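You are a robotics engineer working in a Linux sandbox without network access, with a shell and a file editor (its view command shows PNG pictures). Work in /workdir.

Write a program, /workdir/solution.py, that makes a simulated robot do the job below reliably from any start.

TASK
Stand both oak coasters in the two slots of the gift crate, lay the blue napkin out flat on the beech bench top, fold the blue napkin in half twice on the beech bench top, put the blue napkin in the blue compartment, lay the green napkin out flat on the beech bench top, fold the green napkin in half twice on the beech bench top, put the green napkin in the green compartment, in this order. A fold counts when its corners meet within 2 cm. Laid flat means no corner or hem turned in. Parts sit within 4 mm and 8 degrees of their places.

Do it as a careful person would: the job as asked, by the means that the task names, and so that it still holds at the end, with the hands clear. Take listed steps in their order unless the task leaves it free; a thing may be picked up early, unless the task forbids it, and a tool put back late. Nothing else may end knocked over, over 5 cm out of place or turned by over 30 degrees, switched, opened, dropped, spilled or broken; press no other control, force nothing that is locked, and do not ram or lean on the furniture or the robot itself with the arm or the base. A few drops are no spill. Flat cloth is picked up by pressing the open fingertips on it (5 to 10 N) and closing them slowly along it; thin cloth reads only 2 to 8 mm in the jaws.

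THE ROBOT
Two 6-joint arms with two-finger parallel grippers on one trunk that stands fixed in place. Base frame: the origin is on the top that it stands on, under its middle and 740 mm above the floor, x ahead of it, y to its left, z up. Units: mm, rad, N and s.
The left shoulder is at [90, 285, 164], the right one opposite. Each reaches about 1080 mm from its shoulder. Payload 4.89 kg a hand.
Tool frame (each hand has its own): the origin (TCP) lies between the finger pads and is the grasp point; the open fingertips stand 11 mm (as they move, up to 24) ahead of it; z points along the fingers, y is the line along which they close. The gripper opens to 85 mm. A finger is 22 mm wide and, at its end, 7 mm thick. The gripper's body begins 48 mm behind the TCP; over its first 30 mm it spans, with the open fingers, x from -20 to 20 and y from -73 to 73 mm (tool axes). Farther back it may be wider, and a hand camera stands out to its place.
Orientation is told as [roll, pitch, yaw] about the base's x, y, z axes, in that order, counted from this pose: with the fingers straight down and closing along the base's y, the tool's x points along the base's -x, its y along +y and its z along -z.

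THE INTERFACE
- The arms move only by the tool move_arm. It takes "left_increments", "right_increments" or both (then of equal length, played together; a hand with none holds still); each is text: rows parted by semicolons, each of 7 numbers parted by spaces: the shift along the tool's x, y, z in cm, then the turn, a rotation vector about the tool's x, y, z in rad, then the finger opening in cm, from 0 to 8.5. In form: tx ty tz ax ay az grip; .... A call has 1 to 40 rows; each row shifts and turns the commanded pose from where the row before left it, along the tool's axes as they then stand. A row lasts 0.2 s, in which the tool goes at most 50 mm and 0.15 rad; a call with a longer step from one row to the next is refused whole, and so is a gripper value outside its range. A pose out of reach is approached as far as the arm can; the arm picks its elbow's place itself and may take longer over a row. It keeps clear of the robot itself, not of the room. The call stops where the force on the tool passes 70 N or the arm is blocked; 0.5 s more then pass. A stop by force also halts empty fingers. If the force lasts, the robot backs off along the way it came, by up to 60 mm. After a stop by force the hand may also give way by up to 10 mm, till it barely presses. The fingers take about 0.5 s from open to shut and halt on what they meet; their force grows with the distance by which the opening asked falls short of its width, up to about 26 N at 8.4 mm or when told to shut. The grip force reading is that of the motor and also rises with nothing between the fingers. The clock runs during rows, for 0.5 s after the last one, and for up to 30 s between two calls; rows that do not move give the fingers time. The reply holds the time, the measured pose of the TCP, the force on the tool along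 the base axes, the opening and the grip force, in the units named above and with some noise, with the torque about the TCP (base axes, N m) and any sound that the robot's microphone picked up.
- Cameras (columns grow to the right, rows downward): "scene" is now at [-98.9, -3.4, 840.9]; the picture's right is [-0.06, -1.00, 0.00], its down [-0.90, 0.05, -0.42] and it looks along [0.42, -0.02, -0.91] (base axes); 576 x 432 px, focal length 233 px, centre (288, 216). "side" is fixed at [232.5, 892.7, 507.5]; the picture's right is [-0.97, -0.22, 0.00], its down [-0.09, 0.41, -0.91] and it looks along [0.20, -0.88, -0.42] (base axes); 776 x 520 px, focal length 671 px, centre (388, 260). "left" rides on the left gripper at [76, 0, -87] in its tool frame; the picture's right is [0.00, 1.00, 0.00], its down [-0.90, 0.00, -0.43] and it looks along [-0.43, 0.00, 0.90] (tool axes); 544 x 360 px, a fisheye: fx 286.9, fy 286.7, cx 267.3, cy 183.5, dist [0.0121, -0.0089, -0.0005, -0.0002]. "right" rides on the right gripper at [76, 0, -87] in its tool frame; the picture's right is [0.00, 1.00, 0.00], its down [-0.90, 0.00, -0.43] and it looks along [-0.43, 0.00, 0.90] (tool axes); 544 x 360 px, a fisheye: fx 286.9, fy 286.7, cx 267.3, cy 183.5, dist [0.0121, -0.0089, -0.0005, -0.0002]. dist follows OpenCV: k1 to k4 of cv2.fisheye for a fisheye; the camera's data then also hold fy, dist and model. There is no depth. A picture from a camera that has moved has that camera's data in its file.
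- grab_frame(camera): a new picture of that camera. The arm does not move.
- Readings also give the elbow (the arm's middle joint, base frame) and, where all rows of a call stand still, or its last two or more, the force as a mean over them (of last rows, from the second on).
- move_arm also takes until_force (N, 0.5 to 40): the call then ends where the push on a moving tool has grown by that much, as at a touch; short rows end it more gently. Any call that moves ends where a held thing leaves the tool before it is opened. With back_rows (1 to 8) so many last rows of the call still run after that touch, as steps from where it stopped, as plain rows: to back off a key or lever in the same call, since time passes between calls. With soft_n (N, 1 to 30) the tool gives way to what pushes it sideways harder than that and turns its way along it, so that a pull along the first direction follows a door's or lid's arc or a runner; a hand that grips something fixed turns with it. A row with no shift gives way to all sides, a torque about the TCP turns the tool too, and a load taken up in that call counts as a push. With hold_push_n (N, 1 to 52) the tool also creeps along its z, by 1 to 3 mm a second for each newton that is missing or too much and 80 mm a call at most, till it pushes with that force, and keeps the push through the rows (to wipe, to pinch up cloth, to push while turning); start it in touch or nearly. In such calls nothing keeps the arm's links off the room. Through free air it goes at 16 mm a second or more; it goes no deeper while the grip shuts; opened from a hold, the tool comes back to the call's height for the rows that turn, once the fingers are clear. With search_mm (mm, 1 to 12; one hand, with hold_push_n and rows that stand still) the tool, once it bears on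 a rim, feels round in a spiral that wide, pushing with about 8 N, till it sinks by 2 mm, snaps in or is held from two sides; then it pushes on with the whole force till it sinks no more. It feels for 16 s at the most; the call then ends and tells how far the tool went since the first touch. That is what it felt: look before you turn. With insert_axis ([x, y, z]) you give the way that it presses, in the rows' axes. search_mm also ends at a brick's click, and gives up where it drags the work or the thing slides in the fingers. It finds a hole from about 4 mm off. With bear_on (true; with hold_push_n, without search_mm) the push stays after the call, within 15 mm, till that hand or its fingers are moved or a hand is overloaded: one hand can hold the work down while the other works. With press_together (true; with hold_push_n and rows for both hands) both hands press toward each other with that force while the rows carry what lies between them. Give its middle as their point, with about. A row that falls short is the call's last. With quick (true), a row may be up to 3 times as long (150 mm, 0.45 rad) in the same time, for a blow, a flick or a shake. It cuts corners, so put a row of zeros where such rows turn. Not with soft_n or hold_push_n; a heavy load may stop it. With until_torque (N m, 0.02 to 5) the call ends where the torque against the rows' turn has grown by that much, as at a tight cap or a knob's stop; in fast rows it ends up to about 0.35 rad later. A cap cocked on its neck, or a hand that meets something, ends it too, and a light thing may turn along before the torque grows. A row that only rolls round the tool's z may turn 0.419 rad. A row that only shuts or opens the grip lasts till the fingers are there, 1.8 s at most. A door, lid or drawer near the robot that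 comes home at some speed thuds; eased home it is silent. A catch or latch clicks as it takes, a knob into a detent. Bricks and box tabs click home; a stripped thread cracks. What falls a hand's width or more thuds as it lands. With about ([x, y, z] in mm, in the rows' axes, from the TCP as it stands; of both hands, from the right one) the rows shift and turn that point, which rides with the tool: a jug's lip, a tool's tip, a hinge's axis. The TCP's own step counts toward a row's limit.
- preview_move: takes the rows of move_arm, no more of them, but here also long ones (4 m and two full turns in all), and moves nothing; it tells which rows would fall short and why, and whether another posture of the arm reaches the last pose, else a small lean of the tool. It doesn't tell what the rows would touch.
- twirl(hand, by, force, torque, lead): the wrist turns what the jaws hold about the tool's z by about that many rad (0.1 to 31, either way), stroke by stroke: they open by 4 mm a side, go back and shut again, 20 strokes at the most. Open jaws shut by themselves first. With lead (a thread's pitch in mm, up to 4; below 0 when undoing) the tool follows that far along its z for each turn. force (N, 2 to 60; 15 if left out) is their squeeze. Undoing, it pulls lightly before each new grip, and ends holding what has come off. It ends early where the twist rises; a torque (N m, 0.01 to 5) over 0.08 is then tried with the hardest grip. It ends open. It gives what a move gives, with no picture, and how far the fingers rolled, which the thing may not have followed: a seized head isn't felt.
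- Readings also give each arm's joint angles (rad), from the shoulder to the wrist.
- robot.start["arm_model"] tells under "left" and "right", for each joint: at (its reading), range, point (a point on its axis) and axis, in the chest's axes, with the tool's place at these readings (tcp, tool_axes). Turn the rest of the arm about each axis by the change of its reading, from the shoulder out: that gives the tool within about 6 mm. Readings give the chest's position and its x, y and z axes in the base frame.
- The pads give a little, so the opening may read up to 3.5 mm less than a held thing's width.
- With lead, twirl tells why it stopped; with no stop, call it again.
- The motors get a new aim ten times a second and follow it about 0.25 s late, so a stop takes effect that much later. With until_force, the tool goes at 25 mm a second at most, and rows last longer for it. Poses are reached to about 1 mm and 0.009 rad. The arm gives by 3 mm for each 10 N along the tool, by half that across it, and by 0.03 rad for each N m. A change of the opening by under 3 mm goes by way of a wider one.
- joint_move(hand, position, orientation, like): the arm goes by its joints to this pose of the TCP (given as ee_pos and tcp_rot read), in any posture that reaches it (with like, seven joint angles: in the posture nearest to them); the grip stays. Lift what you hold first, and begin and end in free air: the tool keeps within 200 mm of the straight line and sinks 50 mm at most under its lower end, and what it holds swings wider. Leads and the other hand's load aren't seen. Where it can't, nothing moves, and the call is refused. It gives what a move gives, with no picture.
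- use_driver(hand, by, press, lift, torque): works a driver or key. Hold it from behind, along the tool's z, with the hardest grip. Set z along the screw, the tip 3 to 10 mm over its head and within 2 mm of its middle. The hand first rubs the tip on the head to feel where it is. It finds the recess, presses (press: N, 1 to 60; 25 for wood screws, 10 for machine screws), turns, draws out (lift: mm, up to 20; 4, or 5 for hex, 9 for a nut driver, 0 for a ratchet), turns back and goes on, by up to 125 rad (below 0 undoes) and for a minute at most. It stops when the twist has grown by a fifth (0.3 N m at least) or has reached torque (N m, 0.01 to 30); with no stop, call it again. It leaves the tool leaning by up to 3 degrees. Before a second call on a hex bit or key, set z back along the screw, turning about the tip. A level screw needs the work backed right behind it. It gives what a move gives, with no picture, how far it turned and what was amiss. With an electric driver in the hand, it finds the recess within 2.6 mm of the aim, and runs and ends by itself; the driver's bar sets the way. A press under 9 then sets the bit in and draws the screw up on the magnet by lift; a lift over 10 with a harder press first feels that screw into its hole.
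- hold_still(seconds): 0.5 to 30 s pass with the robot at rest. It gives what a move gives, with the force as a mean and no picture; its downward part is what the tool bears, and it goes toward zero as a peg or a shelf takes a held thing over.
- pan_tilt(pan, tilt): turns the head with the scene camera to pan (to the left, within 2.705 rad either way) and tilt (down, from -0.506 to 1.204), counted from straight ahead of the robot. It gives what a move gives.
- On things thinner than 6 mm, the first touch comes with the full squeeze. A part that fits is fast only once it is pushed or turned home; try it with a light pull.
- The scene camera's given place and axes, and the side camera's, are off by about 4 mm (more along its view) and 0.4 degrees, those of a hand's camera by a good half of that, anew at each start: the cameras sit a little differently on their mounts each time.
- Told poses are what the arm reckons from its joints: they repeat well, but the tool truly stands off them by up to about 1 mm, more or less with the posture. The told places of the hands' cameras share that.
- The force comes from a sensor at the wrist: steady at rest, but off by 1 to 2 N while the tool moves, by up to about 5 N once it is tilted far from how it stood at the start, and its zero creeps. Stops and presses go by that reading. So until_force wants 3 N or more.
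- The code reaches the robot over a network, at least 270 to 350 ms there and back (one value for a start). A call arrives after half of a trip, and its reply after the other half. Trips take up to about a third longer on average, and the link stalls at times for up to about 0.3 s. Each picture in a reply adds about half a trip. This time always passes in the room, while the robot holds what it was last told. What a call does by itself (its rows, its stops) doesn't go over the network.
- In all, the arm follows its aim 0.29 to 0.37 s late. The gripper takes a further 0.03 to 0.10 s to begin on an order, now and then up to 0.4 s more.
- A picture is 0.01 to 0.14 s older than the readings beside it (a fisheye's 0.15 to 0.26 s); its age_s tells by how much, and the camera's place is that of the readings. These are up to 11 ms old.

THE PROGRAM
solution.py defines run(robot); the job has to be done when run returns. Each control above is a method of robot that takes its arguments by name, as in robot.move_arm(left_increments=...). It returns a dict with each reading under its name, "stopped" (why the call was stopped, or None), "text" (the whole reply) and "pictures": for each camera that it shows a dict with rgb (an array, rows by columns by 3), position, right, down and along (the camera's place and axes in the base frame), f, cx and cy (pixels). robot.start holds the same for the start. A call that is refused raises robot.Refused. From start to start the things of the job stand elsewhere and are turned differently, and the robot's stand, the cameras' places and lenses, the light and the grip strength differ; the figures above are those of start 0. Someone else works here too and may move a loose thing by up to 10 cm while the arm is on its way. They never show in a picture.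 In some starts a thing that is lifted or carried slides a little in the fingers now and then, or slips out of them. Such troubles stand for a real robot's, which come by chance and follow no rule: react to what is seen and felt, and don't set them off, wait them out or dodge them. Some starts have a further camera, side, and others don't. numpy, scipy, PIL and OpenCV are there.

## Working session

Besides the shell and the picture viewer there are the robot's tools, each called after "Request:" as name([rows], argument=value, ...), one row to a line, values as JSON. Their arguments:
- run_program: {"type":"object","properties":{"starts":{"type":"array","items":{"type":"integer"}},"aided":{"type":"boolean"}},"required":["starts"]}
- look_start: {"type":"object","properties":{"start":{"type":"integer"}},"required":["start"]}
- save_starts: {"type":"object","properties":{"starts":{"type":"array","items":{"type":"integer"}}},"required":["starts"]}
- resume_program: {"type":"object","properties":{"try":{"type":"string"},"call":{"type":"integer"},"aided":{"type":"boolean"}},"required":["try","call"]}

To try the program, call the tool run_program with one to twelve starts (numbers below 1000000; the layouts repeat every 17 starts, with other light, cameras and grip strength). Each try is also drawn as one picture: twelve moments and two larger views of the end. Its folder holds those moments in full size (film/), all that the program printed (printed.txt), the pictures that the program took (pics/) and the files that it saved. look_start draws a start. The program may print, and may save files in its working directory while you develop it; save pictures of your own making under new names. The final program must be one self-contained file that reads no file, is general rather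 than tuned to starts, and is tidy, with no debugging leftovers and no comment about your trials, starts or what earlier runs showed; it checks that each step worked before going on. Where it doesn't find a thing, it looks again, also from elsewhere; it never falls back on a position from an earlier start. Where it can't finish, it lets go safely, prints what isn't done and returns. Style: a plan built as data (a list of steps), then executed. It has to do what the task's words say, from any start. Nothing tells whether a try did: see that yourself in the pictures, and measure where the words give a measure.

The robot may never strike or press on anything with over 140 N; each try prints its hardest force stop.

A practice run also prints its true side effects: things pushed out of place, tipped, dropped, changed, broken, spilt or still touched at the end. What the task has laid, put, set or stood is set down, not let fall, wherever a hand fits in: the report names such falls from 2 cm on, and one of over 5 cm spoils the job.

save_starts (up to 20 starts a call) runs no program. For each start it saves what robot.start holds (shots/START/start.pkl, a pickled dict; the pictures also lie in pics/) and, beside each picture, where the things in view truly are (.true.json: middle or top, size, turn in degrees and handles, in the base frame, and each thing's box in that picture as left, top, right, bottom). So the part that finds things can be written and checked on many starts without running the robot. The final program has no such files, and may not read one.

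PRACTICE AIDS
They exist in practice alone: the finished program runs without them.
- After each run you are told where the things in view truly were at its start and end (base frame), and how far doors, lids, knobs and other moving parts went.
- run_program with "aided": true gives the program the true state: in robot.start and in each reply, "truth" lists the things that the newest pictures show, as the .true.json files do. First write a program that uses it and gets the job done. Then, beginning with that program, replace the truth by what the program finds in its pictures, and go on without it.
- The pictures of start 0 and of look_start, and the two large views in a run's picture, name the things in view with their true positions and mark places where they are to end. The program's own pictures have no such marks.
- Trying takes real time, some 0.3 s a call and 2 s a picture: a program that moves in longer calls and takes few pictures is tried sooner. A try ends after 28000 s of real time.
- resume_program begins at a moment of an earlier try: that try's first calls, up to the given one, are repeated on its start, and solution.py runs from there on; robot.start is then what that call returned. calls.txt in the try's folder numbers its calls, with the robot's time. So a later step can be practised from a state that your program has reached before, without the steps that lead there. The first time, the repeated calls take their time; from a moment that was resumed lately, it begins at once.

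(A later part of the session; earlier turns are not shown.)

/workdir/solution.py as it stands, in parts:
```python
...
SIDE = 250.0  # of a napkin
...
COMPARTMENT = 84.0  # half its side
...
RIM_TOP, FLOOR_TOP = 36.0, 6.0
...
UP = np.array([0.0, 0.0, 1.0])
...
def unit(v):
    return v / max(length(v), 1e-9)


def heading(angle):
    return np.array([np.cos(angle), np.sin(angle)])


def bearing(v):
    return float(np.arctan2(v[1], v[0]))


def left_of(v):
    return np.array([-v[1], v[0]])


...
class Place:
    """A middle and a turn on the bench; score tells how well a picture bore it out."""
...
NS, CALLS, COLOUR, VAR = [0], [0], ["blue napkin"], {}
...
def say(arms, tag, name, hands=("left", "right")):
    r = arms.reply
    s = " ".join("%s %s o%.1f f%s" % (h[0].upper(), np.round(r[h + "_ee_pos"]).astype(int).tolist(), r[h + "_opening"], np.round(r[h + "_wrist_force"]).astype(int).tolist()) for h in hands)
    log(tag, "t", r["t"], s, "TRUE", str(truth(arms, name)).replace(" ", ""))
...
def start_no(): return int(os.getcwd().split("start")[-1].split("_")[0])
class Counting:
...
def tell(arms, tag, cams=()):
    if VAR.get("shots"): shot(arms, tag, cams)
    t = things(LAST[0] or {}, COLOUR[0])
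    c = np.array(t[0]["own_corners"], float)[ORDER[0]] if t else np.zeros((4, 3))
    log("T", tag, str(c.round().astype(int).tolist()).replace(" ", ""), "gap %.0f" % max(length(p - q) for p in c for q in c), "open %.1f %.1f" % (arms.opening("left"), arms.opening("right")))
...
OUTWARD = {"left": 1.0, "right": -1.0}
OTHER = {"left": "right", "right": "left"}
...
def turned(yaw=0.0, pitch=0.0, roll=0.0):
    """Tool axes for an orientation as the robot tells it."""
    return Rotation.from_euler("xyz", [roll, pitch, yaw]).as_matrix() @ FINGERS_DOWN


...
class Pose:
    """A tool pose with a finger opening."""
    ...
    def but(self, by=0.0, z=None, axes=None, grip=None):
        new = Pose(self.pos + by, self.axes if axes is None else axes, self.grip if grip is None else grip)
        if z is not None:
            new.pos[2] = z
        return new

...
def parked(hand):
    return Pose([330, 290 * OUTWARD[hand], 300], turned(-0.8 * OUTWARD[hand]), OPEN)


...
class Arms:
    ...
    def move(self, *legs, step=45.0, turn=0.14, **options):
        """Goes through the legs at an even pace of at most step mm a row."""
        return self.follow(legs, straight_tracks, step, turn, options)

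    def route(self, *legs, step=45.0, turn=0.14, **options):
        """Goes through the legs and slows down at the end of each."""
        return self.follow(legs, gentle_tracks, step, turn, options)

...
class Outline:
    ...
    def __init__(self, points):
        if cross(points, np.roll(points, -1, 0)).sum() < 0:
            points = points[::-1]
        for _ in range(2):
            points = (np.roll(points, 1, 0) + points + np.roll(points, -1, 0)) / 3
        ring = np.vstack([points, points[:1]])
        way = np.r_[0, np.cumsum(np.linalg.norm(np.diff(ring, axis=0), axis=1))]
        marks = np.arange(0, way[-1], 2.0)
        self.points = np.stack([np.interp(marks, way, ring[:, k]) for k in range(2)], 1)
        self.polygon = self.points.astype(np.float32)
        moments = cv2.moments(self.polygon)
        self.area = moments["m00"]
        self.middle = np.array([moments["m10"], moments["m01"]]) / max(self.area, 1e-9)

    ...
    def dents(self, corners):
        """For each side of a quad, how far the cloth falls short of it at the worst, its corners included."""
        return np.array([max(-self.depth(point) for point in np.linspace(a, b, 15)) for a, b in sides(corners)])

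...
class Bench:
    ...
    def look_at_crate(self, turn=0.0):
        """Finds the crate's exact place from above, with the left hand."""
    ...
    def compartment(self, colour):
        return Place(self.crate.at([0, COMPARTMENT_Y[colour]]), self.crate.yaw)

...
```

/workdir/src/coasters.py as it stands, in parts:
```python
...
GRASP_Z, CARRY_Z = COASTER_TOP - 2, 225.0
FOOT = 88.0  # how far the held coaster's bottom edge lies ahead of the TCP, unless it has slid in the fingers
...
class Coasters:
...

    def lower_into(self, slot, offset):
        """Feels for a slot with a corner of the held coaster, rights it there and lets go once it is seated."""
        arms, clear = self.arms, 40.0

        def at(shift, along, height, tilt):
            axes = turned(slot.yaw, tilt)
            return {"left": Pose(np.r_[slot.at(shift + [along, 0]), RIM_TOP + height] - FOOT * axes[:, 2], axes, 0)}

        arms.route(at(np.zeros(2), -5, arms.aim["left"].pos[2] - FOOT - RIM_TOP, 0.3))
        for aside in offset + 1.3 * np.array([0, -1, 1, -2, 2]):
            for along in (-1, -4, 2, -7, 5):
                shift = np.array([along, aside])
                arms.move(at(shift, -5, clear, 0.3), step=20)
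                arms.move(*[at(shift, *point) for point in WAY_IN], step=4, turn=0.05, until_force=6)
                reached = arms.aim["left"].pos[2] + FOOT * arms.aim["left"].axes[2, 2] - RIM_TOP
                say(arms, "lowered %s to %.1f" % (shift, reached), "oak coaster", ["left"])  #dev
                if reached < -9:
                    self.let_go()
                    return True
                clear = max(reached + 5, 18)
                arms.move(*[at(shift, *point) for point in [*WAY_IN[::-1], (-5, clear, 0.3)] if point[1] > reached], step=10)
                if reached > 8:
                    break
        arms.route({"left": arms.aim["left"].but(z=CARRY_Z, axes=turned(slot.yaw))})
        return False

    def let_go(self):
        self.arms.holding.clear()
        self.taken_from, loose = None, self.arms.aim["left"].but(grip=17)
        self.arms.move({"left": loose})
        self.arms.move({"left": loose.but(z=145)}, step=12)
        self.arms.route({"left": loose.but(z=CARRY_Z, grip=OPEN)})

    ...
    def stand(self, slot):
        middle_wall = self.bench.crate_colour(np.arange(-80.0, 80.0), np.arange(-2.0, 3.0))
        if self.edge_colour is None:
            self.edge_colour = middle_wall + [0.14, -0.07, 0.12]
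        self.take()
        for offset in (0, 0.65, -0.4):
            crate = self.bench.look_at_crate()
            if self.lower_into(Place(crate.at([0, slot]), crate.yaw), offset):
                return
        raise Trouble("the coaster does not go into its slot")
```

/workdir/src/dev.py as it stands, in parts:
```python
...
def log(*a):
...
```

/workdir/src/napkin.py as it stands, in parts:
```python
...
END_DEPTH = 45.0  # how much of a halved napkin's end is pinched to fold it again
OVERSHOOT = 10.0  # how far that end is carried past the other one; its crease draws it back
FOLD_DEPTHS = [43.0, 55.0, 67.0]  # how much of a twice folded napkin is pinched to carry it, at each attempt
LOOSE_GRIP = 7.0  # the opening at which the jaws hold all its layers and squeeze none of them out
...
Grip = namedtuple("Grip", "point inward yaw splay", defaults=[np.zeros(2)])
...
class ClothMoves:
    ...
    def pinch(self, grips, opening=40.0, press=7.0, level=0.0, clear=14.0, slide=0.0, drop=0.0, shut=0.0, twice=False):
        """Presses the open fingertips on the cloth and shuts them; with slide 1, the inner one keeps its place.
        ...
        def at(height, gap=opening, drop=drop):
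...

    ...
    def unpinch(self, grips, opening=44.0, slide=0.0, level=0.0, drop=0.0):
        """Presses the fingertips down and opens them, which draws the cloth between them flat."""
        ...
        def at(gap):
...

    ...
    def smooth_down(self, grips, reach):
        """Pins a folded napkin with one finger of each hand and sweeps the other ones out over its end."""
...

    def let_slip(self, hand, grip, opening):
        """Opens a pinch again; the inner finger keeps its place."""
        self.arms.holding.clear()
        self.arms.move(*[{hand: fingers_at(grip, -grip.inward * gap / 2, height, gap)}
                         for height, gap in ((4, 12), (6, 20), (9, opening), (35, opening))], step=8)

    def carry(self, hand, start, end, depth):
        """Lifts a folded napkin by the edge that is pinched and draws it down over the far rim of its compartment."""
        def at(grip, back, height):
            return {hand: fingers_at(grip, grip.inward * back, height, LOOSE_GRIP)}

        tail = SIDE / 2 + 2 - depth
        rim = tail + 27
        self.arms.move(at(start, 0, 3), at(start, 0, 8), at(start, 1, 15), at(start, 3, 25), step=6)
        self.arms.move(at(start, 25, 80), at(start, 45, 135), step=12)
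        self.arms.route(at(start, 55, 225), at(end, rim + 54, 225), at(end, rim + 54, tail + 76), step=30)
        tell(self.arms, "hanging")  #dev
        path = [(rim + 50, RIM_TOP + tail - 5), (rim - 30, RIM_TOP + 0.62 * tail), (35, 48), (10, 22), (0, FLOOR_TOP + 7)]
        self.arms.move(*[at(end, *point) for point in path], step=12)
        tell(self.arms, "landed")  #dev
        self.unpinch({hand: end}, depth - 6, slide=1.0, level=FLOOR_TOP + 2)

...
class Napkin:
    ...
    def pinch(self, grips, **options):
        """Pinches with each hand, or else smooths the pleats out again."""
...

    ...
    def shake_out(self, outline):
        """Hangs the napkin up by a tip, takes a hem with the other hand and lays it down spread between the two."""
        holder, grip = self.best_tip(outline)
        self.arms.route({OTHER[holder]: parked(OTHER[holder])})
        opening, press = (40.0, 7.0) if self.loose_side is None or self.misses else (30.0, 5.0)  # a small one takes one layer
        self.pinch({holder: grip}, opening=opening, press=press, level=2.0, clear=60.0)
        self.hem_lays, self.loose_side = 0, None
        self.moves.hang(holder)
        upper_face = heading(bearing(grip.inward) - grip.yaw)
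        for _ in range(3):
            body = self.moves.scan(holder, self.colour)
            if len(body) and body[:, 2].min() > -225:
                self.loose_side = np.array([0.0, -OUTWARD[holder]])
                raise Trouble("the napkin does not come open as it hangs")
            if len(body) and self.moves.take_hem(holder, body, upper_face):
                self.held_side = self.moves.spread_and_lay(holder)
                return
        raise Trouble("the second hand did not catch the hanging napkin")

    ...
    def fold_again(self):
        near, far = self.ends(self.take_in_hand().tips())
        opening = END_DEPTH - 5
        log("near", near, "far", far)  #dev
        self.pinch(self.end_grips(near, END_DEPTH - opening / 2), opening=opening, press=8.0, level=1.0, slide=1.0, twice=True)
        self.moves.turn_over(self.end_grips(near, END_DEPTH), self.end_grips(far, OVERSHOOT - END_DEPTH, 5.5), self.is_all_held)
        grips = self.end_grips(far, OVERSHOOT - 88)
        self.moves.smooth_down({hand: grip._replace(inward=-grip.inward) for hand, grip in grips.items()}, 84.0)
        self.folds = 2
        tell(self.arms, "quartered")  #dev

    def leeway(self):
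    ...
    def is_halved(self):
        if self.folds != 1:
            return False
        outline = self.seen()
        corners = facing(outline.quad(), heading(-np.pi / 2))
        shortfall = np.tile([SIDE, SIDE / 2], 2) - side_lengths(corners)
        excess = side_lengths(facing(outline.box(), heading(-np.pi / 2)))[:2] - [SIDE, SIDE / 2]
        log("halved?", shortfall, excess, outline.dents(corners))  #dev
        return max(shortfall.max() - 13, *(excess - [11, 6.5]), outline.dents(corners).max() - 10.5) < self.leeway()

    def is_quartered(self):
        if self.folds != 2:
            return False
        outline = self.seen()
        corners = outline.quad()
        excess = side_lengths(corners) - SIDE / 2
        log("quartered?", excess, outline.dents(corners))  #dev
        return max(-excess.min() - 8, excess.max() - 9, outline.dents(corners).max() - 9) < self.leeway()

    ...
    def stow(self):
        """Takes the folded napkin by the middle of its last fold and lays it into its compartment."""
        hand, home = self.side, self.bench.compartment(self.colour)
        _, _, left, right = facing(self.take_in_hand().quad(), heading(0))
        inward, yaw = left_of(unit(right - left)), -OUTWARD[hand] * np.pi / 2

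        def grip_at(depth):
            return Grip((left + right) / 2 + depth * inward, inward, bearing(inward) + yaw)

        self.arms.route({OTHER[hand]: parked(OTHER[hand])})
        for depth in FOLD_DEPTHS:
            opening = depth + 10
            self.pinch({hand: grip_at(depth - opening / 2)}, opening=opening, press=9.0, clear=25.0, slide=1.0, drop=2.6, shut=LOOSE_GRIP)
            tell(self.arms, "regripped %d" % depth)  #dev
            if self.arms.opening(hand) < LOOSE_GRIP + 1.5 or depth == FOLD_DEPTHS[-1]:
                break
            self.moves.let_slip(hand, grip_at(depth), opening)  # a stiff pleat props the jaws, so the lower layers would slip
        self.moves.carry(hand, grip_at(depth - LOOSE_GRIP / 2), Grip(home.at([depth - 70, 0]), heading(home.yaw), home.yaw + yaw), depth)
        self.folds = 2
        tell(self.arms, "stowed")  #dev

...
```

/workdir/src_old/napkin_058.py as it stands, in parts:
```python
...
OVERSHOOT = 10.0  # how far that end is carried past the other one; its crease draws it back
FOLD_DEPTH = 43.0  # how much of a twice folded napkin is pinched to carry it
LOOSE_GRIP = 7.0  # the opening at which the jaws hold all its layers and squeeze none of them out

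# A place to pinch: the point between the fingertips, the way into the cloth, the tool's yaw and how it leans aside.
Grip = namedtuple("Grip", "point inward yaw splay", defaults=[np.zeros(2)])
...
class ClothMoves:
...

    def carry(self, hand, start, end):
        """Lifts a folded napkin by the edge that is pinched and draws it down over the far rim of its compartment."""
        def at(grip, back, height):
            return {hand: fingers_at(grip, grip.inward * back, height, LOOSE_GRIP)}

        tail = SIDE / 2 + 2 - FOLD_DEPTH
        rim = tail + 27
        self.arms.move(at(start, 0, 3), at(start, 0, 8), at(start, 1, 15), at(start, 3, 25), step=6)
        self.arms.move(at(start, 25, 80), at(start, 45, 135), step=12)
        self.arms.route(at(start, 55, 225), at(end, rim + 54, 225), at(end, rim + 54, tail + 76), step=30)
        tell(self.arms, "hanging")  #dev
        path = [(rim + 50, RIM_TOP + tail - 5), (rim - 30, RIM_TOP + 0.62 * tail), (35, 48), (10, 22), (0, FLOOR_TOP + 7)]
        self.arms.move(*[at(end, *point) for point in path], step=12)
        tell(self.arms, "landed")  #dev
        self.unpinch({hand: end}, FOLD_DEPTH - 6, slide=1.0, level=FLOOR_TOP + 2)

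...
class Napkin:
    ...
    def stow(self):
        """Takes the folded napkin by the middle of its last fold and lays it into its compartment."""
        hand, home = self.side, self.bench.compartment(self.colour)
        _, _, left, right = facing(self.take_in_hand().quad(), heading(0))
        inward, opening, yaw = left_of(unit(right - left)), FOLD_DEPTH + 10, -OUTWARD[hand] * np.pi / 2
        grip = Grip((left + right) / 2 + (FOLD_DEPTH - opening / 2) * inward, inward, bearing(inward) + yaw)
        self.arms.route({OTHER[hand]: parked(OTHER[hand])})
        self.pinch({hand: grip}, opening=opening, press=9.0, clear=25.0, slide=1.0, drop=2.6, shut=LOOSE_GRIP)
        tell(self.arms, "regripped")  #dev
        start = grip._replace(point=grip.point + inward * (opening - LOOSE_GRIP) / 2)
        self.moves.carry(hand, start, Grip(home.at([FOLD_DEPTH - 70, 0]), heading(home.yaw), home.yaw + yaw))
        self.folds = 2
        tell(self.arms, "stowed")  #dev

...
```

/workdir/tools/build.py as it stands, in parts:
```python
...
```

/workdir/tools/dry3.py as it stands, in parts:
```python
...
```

```bash
cd /workdir; python3 - <<'EOF'
import glob,re,numpy as np
def parse(l):
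    c=np.array(eval(re.search(r'\[\[.*\]\]',l).group()),float); o=min(map(float,l.split('open')[1].split())); return c,o
for f in sorted(glob.glob('runs/055_*/log.txt')):
    last=None;trial=None
    for l in open(f):
        if l.startswith('TRIAL'): trial=l.split()[1:]; before=last
        if l.startswith('T '):
            c,o=parse(l); tag=l.split()[1]
            if tag=='regripped': o1=o; c1=c
            if tag=='hanging': o2=o
            if tag in('moved','stowed') and trial:
                d=lambda c:(c[:2].mean(0)-c[2:].mean(0))[0]
                g=lambda c:max(np.linalg.norm(p-q) for p in c for q in c)
                print(f[14:17],trial,'read',o1,o2,'F moved %.0f N moved %.0f'%((c1-before)[2:,0].mean(),(c1-before)[:2,0].mean()),'N-F %.0f -> %.0f'%(d(before),d(c)),'gap %.0f -> %.0f'%(g(before),g(c))); trial=None
            last=c
EOF
sed -n 18,40p exp/e55.py | cut -c1-220; grep -n "def stow" -A16 src_old/napkin_05[0-5].py 2>/dev/null | cut -c1-200 | head -24
```

```text
121 ['29.0', '0.0'] read 2.4 2.4 F moved -6 N moved -4 N-F 19 -> 8 gap 40 -> 24
121 ['55.0', '7.0'] read 5.6 4.8 F moved 10 N moved 10 N-F 8 -> 1 gap 24 -> 27
121 ['43.0', '0.0'] read 3.6 3.6 F moved 4 N moved 4 N-F 1 -> -6 gap 27 -> 28
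122 ['43.0', '0.0'] read 3.6 3.1 F moved 0 N moved 4 N-F -5 -> -14 gap 26 -> 32
122 ['55.0', '0.0'] read 6.5 6.0 F moved 6 N moved 8 N-F -14 -> -16 gap 32 -> 35
122 ['43.0', '7.0'] read 6.5 6.0 F moved -1 N moved -0 N-F -16 -> -15 gap 35 -> 33
122 ['29.0', '0.0'] read 2.9 2.9 F moved 5 N moved 4 N-F -14 -> -14 gap 26 -> 25
122 ['55.0', '7.0'] read 9.1 8.8 F moved -0 N moved 0 N-F -14 -> -14 gap 25 -> 24
122 ['43.0', '0.0'] read 7.5 7.5 F moved 4 N moved 4 N-F -14 -> -10 gap 24 -> 21
124 ['55.0', '7.0'] read 10.8 10.1 F moved 2 N moved 2 N-F -2 -> -14 gap 16 -> 18
124 ['43.0', '0.0'] read 8.7 4.8 F moved 4 N moved 4 N-F -14 -> -13 gap 18 -> 17
124 ['55.0', '0.0'] read 8.7 8.4 F moved -2 N moved -4 N-F -13 -> -28 gap 17 -> 46
124 ['43.0', '7.0'] read 8.7 6.8 F moved -0 N moved 1 N-F -0 -> -2 gap 18 -> 13
125 ['55.0', '0.0'] read 3.6 3.6 F moved 8 N moved 6 N-F 8 -> 4 gap 25 -> 23
125 ['43.0', '7.0'] read 6.8 6.0 F moved -2 N moved -3 N-F 4 -> -0 gap 23 -> 24
125 ['29.0', '0.0'] read 2.8 2.8 F moved -3 N moved -4 N-F -0 -> -6 gap 24 -> 24
125 ['55.0', '7.0'] read 9.6 9.2 F moved 2 N moved 3 N-F -16 -> -11 gap 25 -> 164
125 ['43.0', '0.0'] read 5.6 2.0 F moved -1 N moved 5 N-F -11 -> -19 gap 164 -> 152
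125 ['55.0', '0.0'] read 4.0 3.6 F moved -4 N moved -6 N-F -19 -> -26 gap 152 -> 158
126 ['29.0', '0.0'] read 8.4 8.0 F moved 11 N moved 8 N-F 4 -> 16 gap 15 -> 181
126 ['55.0', '7.0'] read 7.7 5.9 F moved 0 N moved -2 N-F 16 -> 10 gap 181 -> 176
126 ['43.0', '0.0'] read 8.8 1.8 F moved 4 N moved -0 N-F 10 -> -12 gap 176 -> 169
127 ['43.0', '0.0'] read 8.4 8.0 F moved 6 N moved 5 N-F 7 -> 3 gap 24 -> 27
127 ['55.0', '0.0'] read 7.6 7.6 F moved 6 N moved 5 N-F 3 -> -8 gap 27 -> 34
127 ['43.0', '7.0'] read 8.4 6.3 F moved 3 N moved 4 N-F -8 -> -10 gap 34 -> 35
127 ['29.0', '0.0'] read 3.1 2.1 F moved 6 N moved 6 N-F -13 -> -15 gap 49 -> 36
127 ['55.0', '7.0'] read 9.7 9.7 F moved -2 N moved -4 N-F -15 -> -15 gap 36 -> 36
127 ['43.0', '0.0'] read 8.0 7.6 F moved 4 N moved 4 N-F -15 -> -12 gap 36 -> 34
128 ['43.0', '7.0'] read 8.4 6.4 F moved 6 N moved 4 N-F 22 -> 12 gap 35 -> 37
128 ['29.0', '0.0'] read 8.8 8.4 F moved 9 N moved 8 N-F 12 -> 39 gap 37 -> 92
128 ['55.0', '7.0'] read 5.2 4.4 F moved 4 N moved 4 N-F 39 -> -0 gap 92 -> 130
130 ['55.0', '0.0'] read 9.0 9.0 F moved 16 N moved 14 N-F 4 -> -7 gap 10 -> 16
130 ['43.0', '7.0'] read 10.1 10.1 F moved 0 N moved 0 N-F -7 -> -5 gap 16 -> 16
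130 ['29.0', '0.0'] read 5.9 2.7 F moved 2 N moved 3 N-F -5 -> -12 gap 16 -> 25
130 ['55.0', '7.0'] read 10.5 10.5 F moved 6 N moved 6 N-F 3 -> -4 gap 16 -> 18
130 ['43.0', '0.0'] read 9.4 9.4 F moved 6 N moved 7 N-F -4 -> -6 gap 18 -> 18
130 ['55.0', '0.0'] read 5.5 5.5 F moved -8 N moved -6 N-F -6 -> -6 gap 18 -> 29
131 ['29.0', '0.0'] read 8.8 8.3 F moved 5 N moved 4 N-F 10 -> 35 gap 13 -> 100
131 ['55.0', '7.0'] read 7.3 5.7 F moved 0 N moved -6 N-F 35 -> -8 gap 100 -> 107
131 ['43.0', '0.0'] read 5.2 2.9 F moved -2 N moved -10 N-F -8 -> -8 gap 107 -> 116
    def close(nap, home=None):
        s = OUTWARD[nap.open_hand()]
        corner = home.at([57, 62 * s]) if home else nap.ends(nap.seen().quad())[1][0]
        nap.look_closely(corner, unit(np.array([1.0, s])))
    def trial():
        VAR.update(bite=43.0, shut=0.0); VAR.update(TRIALS[count[0] % 5]); count[0] += 1; log("TRIAL", VAR["bite"], VAR["shut"])
    def fold(nap, until):
        while now() < until:
            while now() < until:
                act(nap, "lay", nap.open_up)
                if nap.is_flat(): log("DONE napkin"); break
            if true_open(arms) < 0.85: return False
            order_corners(arms, nap); tell(arms, "flat"); log("open hand", nap.open_hand())
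            act(nap, "fold", nap.fold_once); tell(arms, "halved"); log("is_halved", nap.is_halved())
            c = true_corners(arms)[ORDER[0]]
            if max(length(c[0] - c[1]), length(c[2] - c[3])) > 24: log("REDO"); continue
            for _ in range(3):
                if act(nap, "fold again", nap.fold_again):
                    tell(arms, "quartered"); log("is_quartered", nap.is_quartered())
                    if 0.18 < true_open(arms) < 0.33: return True
                    break
                tell(arms, "halved"); log("is_halved", nap.is_halved())
                if not 0.42 < true_open(arms) < 0.58: break
588:    def stow(self, home=None, level=FLOOR_TOP):
589-        """Takes the folded napkin by the middle of its last fold and lays it into its compartment."""
590-        hand, home, bite = self.side, home or self.bench.compartment(self.colour), VAR["bite"]
591-        _, _, left, right = facing(self.take_in_hand().quad(), heading(0))
592-        inward, opening, yaw = left_of(unit(right - left)), bite + 10, -OUTWARD[hand] * np.pi / 2
593-        grip = Grip((left + right) / 2 + (bite - opening / 2) * inward, inward, bearing(inward) + yaw)
594-        self.arms.route({OTHER[hand]: parked(OTHER[hand])})
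595-        self.pinch({hand: grip}, opening=opening, press=9.0, clear=25.0, slide=1.0, drop=2.6, shut=VAR["shut"])
596-        tell(self.arms, "regripped", [hand])  #dev
597-        start = grip._replace(point=grip.point + inward * (opening - VAR["shut"]) / 2)
598-        self.moves.carry(hand, start, Grip(home.at([bite - 70, 0]), heading(home.yaw), home.yaw + yaw), bite, level)
599-
600-    def is_stowed(self):
601-        """Whether it lies in its compartment, with nothing of it hanging out."""
602-        self.bench.look_at_crate()
603-        if self.bench.contents(self.colour) is None:
604-            return False
```

```bash
cd /workdir; cp src/napkin.py src_old/napkin_059.py; cp src/coasters.py src_old/coasters_059.py; grep -h "^lowered" runs/057_*/log.txt runs/059_*/log.txt | sed -E 's/.* to (-?[0-9.]+) .*/\1/' | awk '{printf "%d ", $1}' | cut -c1-600; echo; python3 - <<'EOF'
def sub(path, old, new):
    s=open(path).read()
    assert s.count(old)==1, (path, old, s.count(old))
    open(path,'w').write(s.replace(old,new))
def between(path, a, b, new):
    s=open(path).read(); i=s.index(a); j=s.index(b,i); open(path,'w').write(s[:i]+new+s[j:])
N,C='src/napkin.py','src/coasters.py'
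between(N,'FOLD_DEPTHS = [','GIVE =','''FOLD_DEPTH = 43.0  # how much of a twice folded napkin is pinched to carry it
LANDING = 38.0  # how far short of a compartment's middle that pinch is set down, so that the corners clear the far wall
FIRM_GRIP = 1.0  # the opening to ask for as it is carried
''')
sub(N,'OVERSHOOT = 10.0','OVERSHOOT = 12.0')
between(N,'    def let_slip(','    def carry(','')
sub(N,'def carry(self, hand, start, end, depth):','def carry(self, hand, start, end):')
sub(N,'height, LOOSE_GRIP)}','height, FIRM_GRIP)}')
sub(N,'''        tail = SIDE / 2 + 2 - depth
        rim = tail + 27
''','''        tail, rim = SIDE / 2 + 2 - FOLD_DEPTH, COMPARTMENT + LANDING
''')
sub(N,'(35, 48), (10, 22)','(42, 48), (12, 22)')
sub(N,'self.unpinch({hand: end}, depth - 6, slide','self.unpinch({hand: end}, COMPARTMENT - LANDING - 17, slide')
between(N,'        inward, yaw = left_of(unit(right - left)), -OUTWARD','        tell(self.arms, "stowed")','''        inward, opening, yaw = left_of(unit(right - left)), FOLD_DEPTH + 10, -OUTWARD[hand] * np.pi / 2
        grip = Grip((left + right) / 2 + (FOLD_DEPTH - opening / 2) * inward, inward, bearing(inward) + yaw)
        self.arms.route({OTHER[hand]: parked(OTHER[hand])})
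        self.pinch({hand: grip}, opening=opening, press=9.0, clear=25.0, slide=1.0, drop=2.6, shut=FIRM_GRIP)
        self.folds = 2
        tell(self.arms, "regripped")  #dev
        start = grip._replace(point=grip.point + inward * (opening - FIRM_GRIP) / 2)
        self.moves.carry(hand, start, Grip(home.at([-LANDING, 0]), heading(home.yaw), home.yaw + yaw))
''')
sub(N,'''        self.moves.smooth_down({hand: grip._replace(inward=-grip.inward) for hand, grip in grips.items()}, 84.0)
''','''        for _ in range(2):
            self.moves.smooth_down({hand: grip._replace(inward=-grip.inward) for hand, grip in grips.items()}, 84.0)
            tell(self.arms, "swept")  #dev
''')
sub(N,'''        tell(self.arms, "quartered")  #dev
''','')
sub(N,'max(-excess.min() - 8, excess.max() - 9, outline.dents(corners).max() - 9)','max(-excess.min() - 12, excess.max() - 13, outline.dents(corners).max() - 14)')
sub(N,'max(shortfall.max() - 13, *(excess - [11, 6.5]), outline.dents(corners).max() - 10.5)','max(shortfall.max() - 15, *(excess - [13, 8]), outline.dents(corners).max() - 13)')
sub(N,'else (30.0, 5.0)','else (34.0, 6.0)')
# coasters
sub(C,'def lower_into(self, slot, offset):','def lower_into(self, slot, offset, alongs):')
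sub(C,'for along in (-1, -4, 2, -7, 5):','for along in alongs:')
sub(C,'''                if reached > 8:
                    break
''','''                if reached > 8:
                    break
            else:
                break
''')
sub(C,'''    def let_go(self):
''','''    def grip_anew(self):
        """Stands the held coaster on a compartment's floor and takes it again, as it may have slid in the fingers."""
        arms, floor = self.arms, self.bench.compartment("green")
        standing = Pose([*floor.middle, FLOOR_TOP + FOOT], turned(floor.yaw), 0)
        arms.route({"left": standing.but(z=CARRY_Z)}, {"left": standing.but(by=35 * UP)})
        arms.move({"left": standing.but(by=-4 * UP)}, step=4, until_force=4)
        say(arms, "floor", "oak coaster", ["left"])  #dev
        arms.move({"left": arms.aim["left"].but(grip=15)}, {"left": standing.but(grip=15)}, {"left": standing}, step=6)
        arms.route({"left": standing.but(z=CARRY_Z)}, step=30)
        say(arms, "regripped", "oak coaster", ["left"])  #dev

    def let_go(self):
''')
sub(C,'''        for offset in (0, 0.65, -0.4):
            crate = self.bench.look_at_crate()
            if self.lower_into(Place(crate.at([0, slot]), crate.yaw), offset):
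                return
''','''        for attempt, offset in enumerate((0, 0, 0.65, -0.4)):
            if attempt:
                self.grip_anew()
            if VAR.get("regrip") and not attempt: self.grip_anew()  #dev
            crate = self.bench.look_at_crate()
            if self.lower_into(Place(crate.at([0, slot]), crate.yaw), offset, (-1, -4, 2, -7, 5) if attempt else (-1,)):
                return
''')
EOF
cat > src/devrun.py <<'EOF'
def dev_start(arms, bench, plan): return 0
plain_run = run
def run(robot):
    aided = bool(robot.start.get("truth"))
    VAR.update(limit=820 if aided else 1e9, regrip=aided and start_no() % 3 == 0)
    try: plain_run(Counting(robot))
    except Exception: log("CRASH", traceback.format_exc()[-900:]); print("crash")
EOF
python3 tools/build.py; grep -n "LOOSE_GRIP\|FOLD_DEPTHS" solution.py; for y in 25 -125; do python3 tools/dry3.py $y 2>&1 | grep -v "^(" | tr '\n' ';' | cut -c1-700; echo; done
```

```text
-30 -28 -29 12 12 12 12 12 12 12 12 -28 -28 12 13 -29 -31 -29 10 11 11 -30 10 -31 11 12 11 11 11 11 -30 12 -28 11 11 -31 13 13 -28 11 -30 12 -4 -30 17 -23 -22 -29 11 11 -31 -31 -29 11 -31 12 -30 15 -24 5 5 2 3 0 0 1 -1 1 -3 -2 -1 -3 -2 -5 -3 -3 -6 -2 -7 17 18 15 15 15 15 43 42 42 42 42 -21 -24 -22 14 14 14 14 14 14 -28 -29 4 2 0 1 12 13 -22 -22 -7 -5 -28 -30 -28 11 -29 -29 12 -30 

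built 1642 lines
-- blue stroke True 15 s;-- blue stroke True 14 s;-- blue smooth None 24 s;-- blue flat True 0 s;-- blue f1 None 26 s;-- blue f2 None 51 s;-- blue f2 None 51 s;-- blue f2 mirrored None 51 s;-- blue f2 back the lower layer did not come along 31 s;-- blue stow None 37 s;-- green stroke True 14 s;-- green stroke True 14 s;-- green smooth None 24 s;-- green flat True 0 s;-- green f1 None 26 s;-- green f2 None 51 s;-- green f2 None 51 s;-- green f2 mirrored None 51 s;-- green f2 back the lower layer did not come along 31 s;-- green stow None 37 s;

-- blue stroke True 15 s;-- blue stroke True 14 s;-- blue smooth None 24 s;-- blue flat True 0 s;-- blue f1 None 26 s;-- blue f2 None 51 s;-- blue f2 None 51 s;-- blue f2 mirrored None 51 s;-- blue f2 back the lower layer did not come along 31 s;-- blue stow None 38 s;-- green stroke True 14 s;-- green stroke True 14 s;-- green smooth None 24 s;-- green flat True 0 s;-- green f1 None 26 s;-- green f2 None 51 s;-- green f2 None 51 s;-- green f2 mirrored None 51 s;-- green f2 back the lower layer did not come along 31 s;-- green stow None 37 s;
```

```bash
cd /workdir; ls; wc -l solution.py src/*.py; cat src/plan.py src/devrun.py
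```

```text
exp
pics
runs
shots
solution.py
src
src_old
start0
tools
view
  1640 solution.py
   130 src/bench.py
   139 src/coasters.py
    57 src/dev.py
     7 src/devrun.py
   172 src/geo.py
    38 src/kin.py
   178 src/motion.py
   642 src/napkin.py
    68 src/plan.py
   241 src/sight.py
  3312 total
from coasters import *  #src
from napkin import *  #src
# ---------------------------------------------------------------- the plan

# act is repeated until done tells so, at most tries times. Should ready no longer hold, the plan goes back by so many steps.
Step = namedtuple("Step", "text act done tries ready back", defaults=[lambda: True, 0])


def make_plan(bench, coasters, moves):
    plan = [Step("find the crate", bench.check_camera, lambda: bench.camera_checked, 3)]
    for name, slot in (("right", -SLOT_Y), ("left", SLOT_Y)):
        plan.append(Step(f"stand a coaster in the {name} slot",
                         partial(coasters.stand, slot), partial(coasters.stands_in, slot), 5))
    plan.append(Step("look the bench over", bench.note_backgrounds, lambda: len(bench.backdrops) == len(HANDS), 3))
    for colour in ("blue", "green"):
        napkin, name = Napkin(moves, colour), f"the {colour} napkin"
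        plan += [Step(f"lay {name} out flat", napkin.open_up, napkin.is_flat, 30),
                 Step(f"fold {name} in half", napkin.fold_once, napkin.is_halved, 8, napkin.is_flat, 1),
                 Step(f"fold {name} in half again", napkin.fold_again, napkin.is_quartered, 10, napkin.is_halved, 2),
                 Step(f"put {name} in its compartment", napkin.stow, napkin.is_stowed, 6, napkin.is_quartered, 3)]
    return plan


def let_go(arms, coasters, moves):
    """Sets down whatever is still held and takes both hands aside."""
    for _ in range(3):
        try:
            coasters.put_back()
            moves.set_down()
            return arms.park()
        except (Trouble, arms.robot.Refused) as trouble:
            print("While letting go:", trouble)
            log("LETGO", trouble)  #dev


def run(robot):
    arms = Arms(robot)
    bench = Bench(arms)
    coasters, moves = Coasters(bench), ClothMoves(bench)
    plan = make_plan(bench, coasters, moves)
    index, tries_left = 0, [step.tries for step in plan]
    index = dev_start(arms, bench, plan)  #dev
    while index < len(plan):
        step = plan[index]
        if arms.reply["t"] > VAR["limit"]: break  #dev
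        try:
            if step.done():
                log("DONE", step.text, "t", arms.reply["t"], "call", CALLS[0])  #dev
                index += 1
            elif tries_left[index] <= 0:
                break
            elif not step.ready():
                log("BACK from", step.text, "call", CALLS[0])  #dev
                index -= step.back
            else:
                log("ACT", step.text, "t", arms.reply["t"], "call", CALLS[0])  #dev
                step.act()
                tries_left[index] -= 1
        except (Trouble, robot.Refused) as trouble:
            print(f"Trouble at '{step.text}': {trouble}")  #final
            log("TROUBLE", step.text, trouble)  #dev
            let_go(arms, coasters, moves)
            tries_left[index] -= 1
            if tries_left[index] < 0:
                break
    let_go(arms, coasters, moves)
    print("Not done: " + "; ".join(step.text for step in plan[index:]) if index < len(plan) else "All done.")
    log("END", index, "t", arms.reply["t"])  #dev
def dev_start(arms, bench, plan): return 0
plain_run = run
def run(robot):
    aided = bool(robot.start.get("truth"))
    VAR.update(limit=820 if aided else 1e9, regrip=aided and start_no() % 3 == 0)
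    try: plain_run(Counting(robot))
    except Exception: log("CRASH", traceback.format_exc()[-900:]); print("crash")
```

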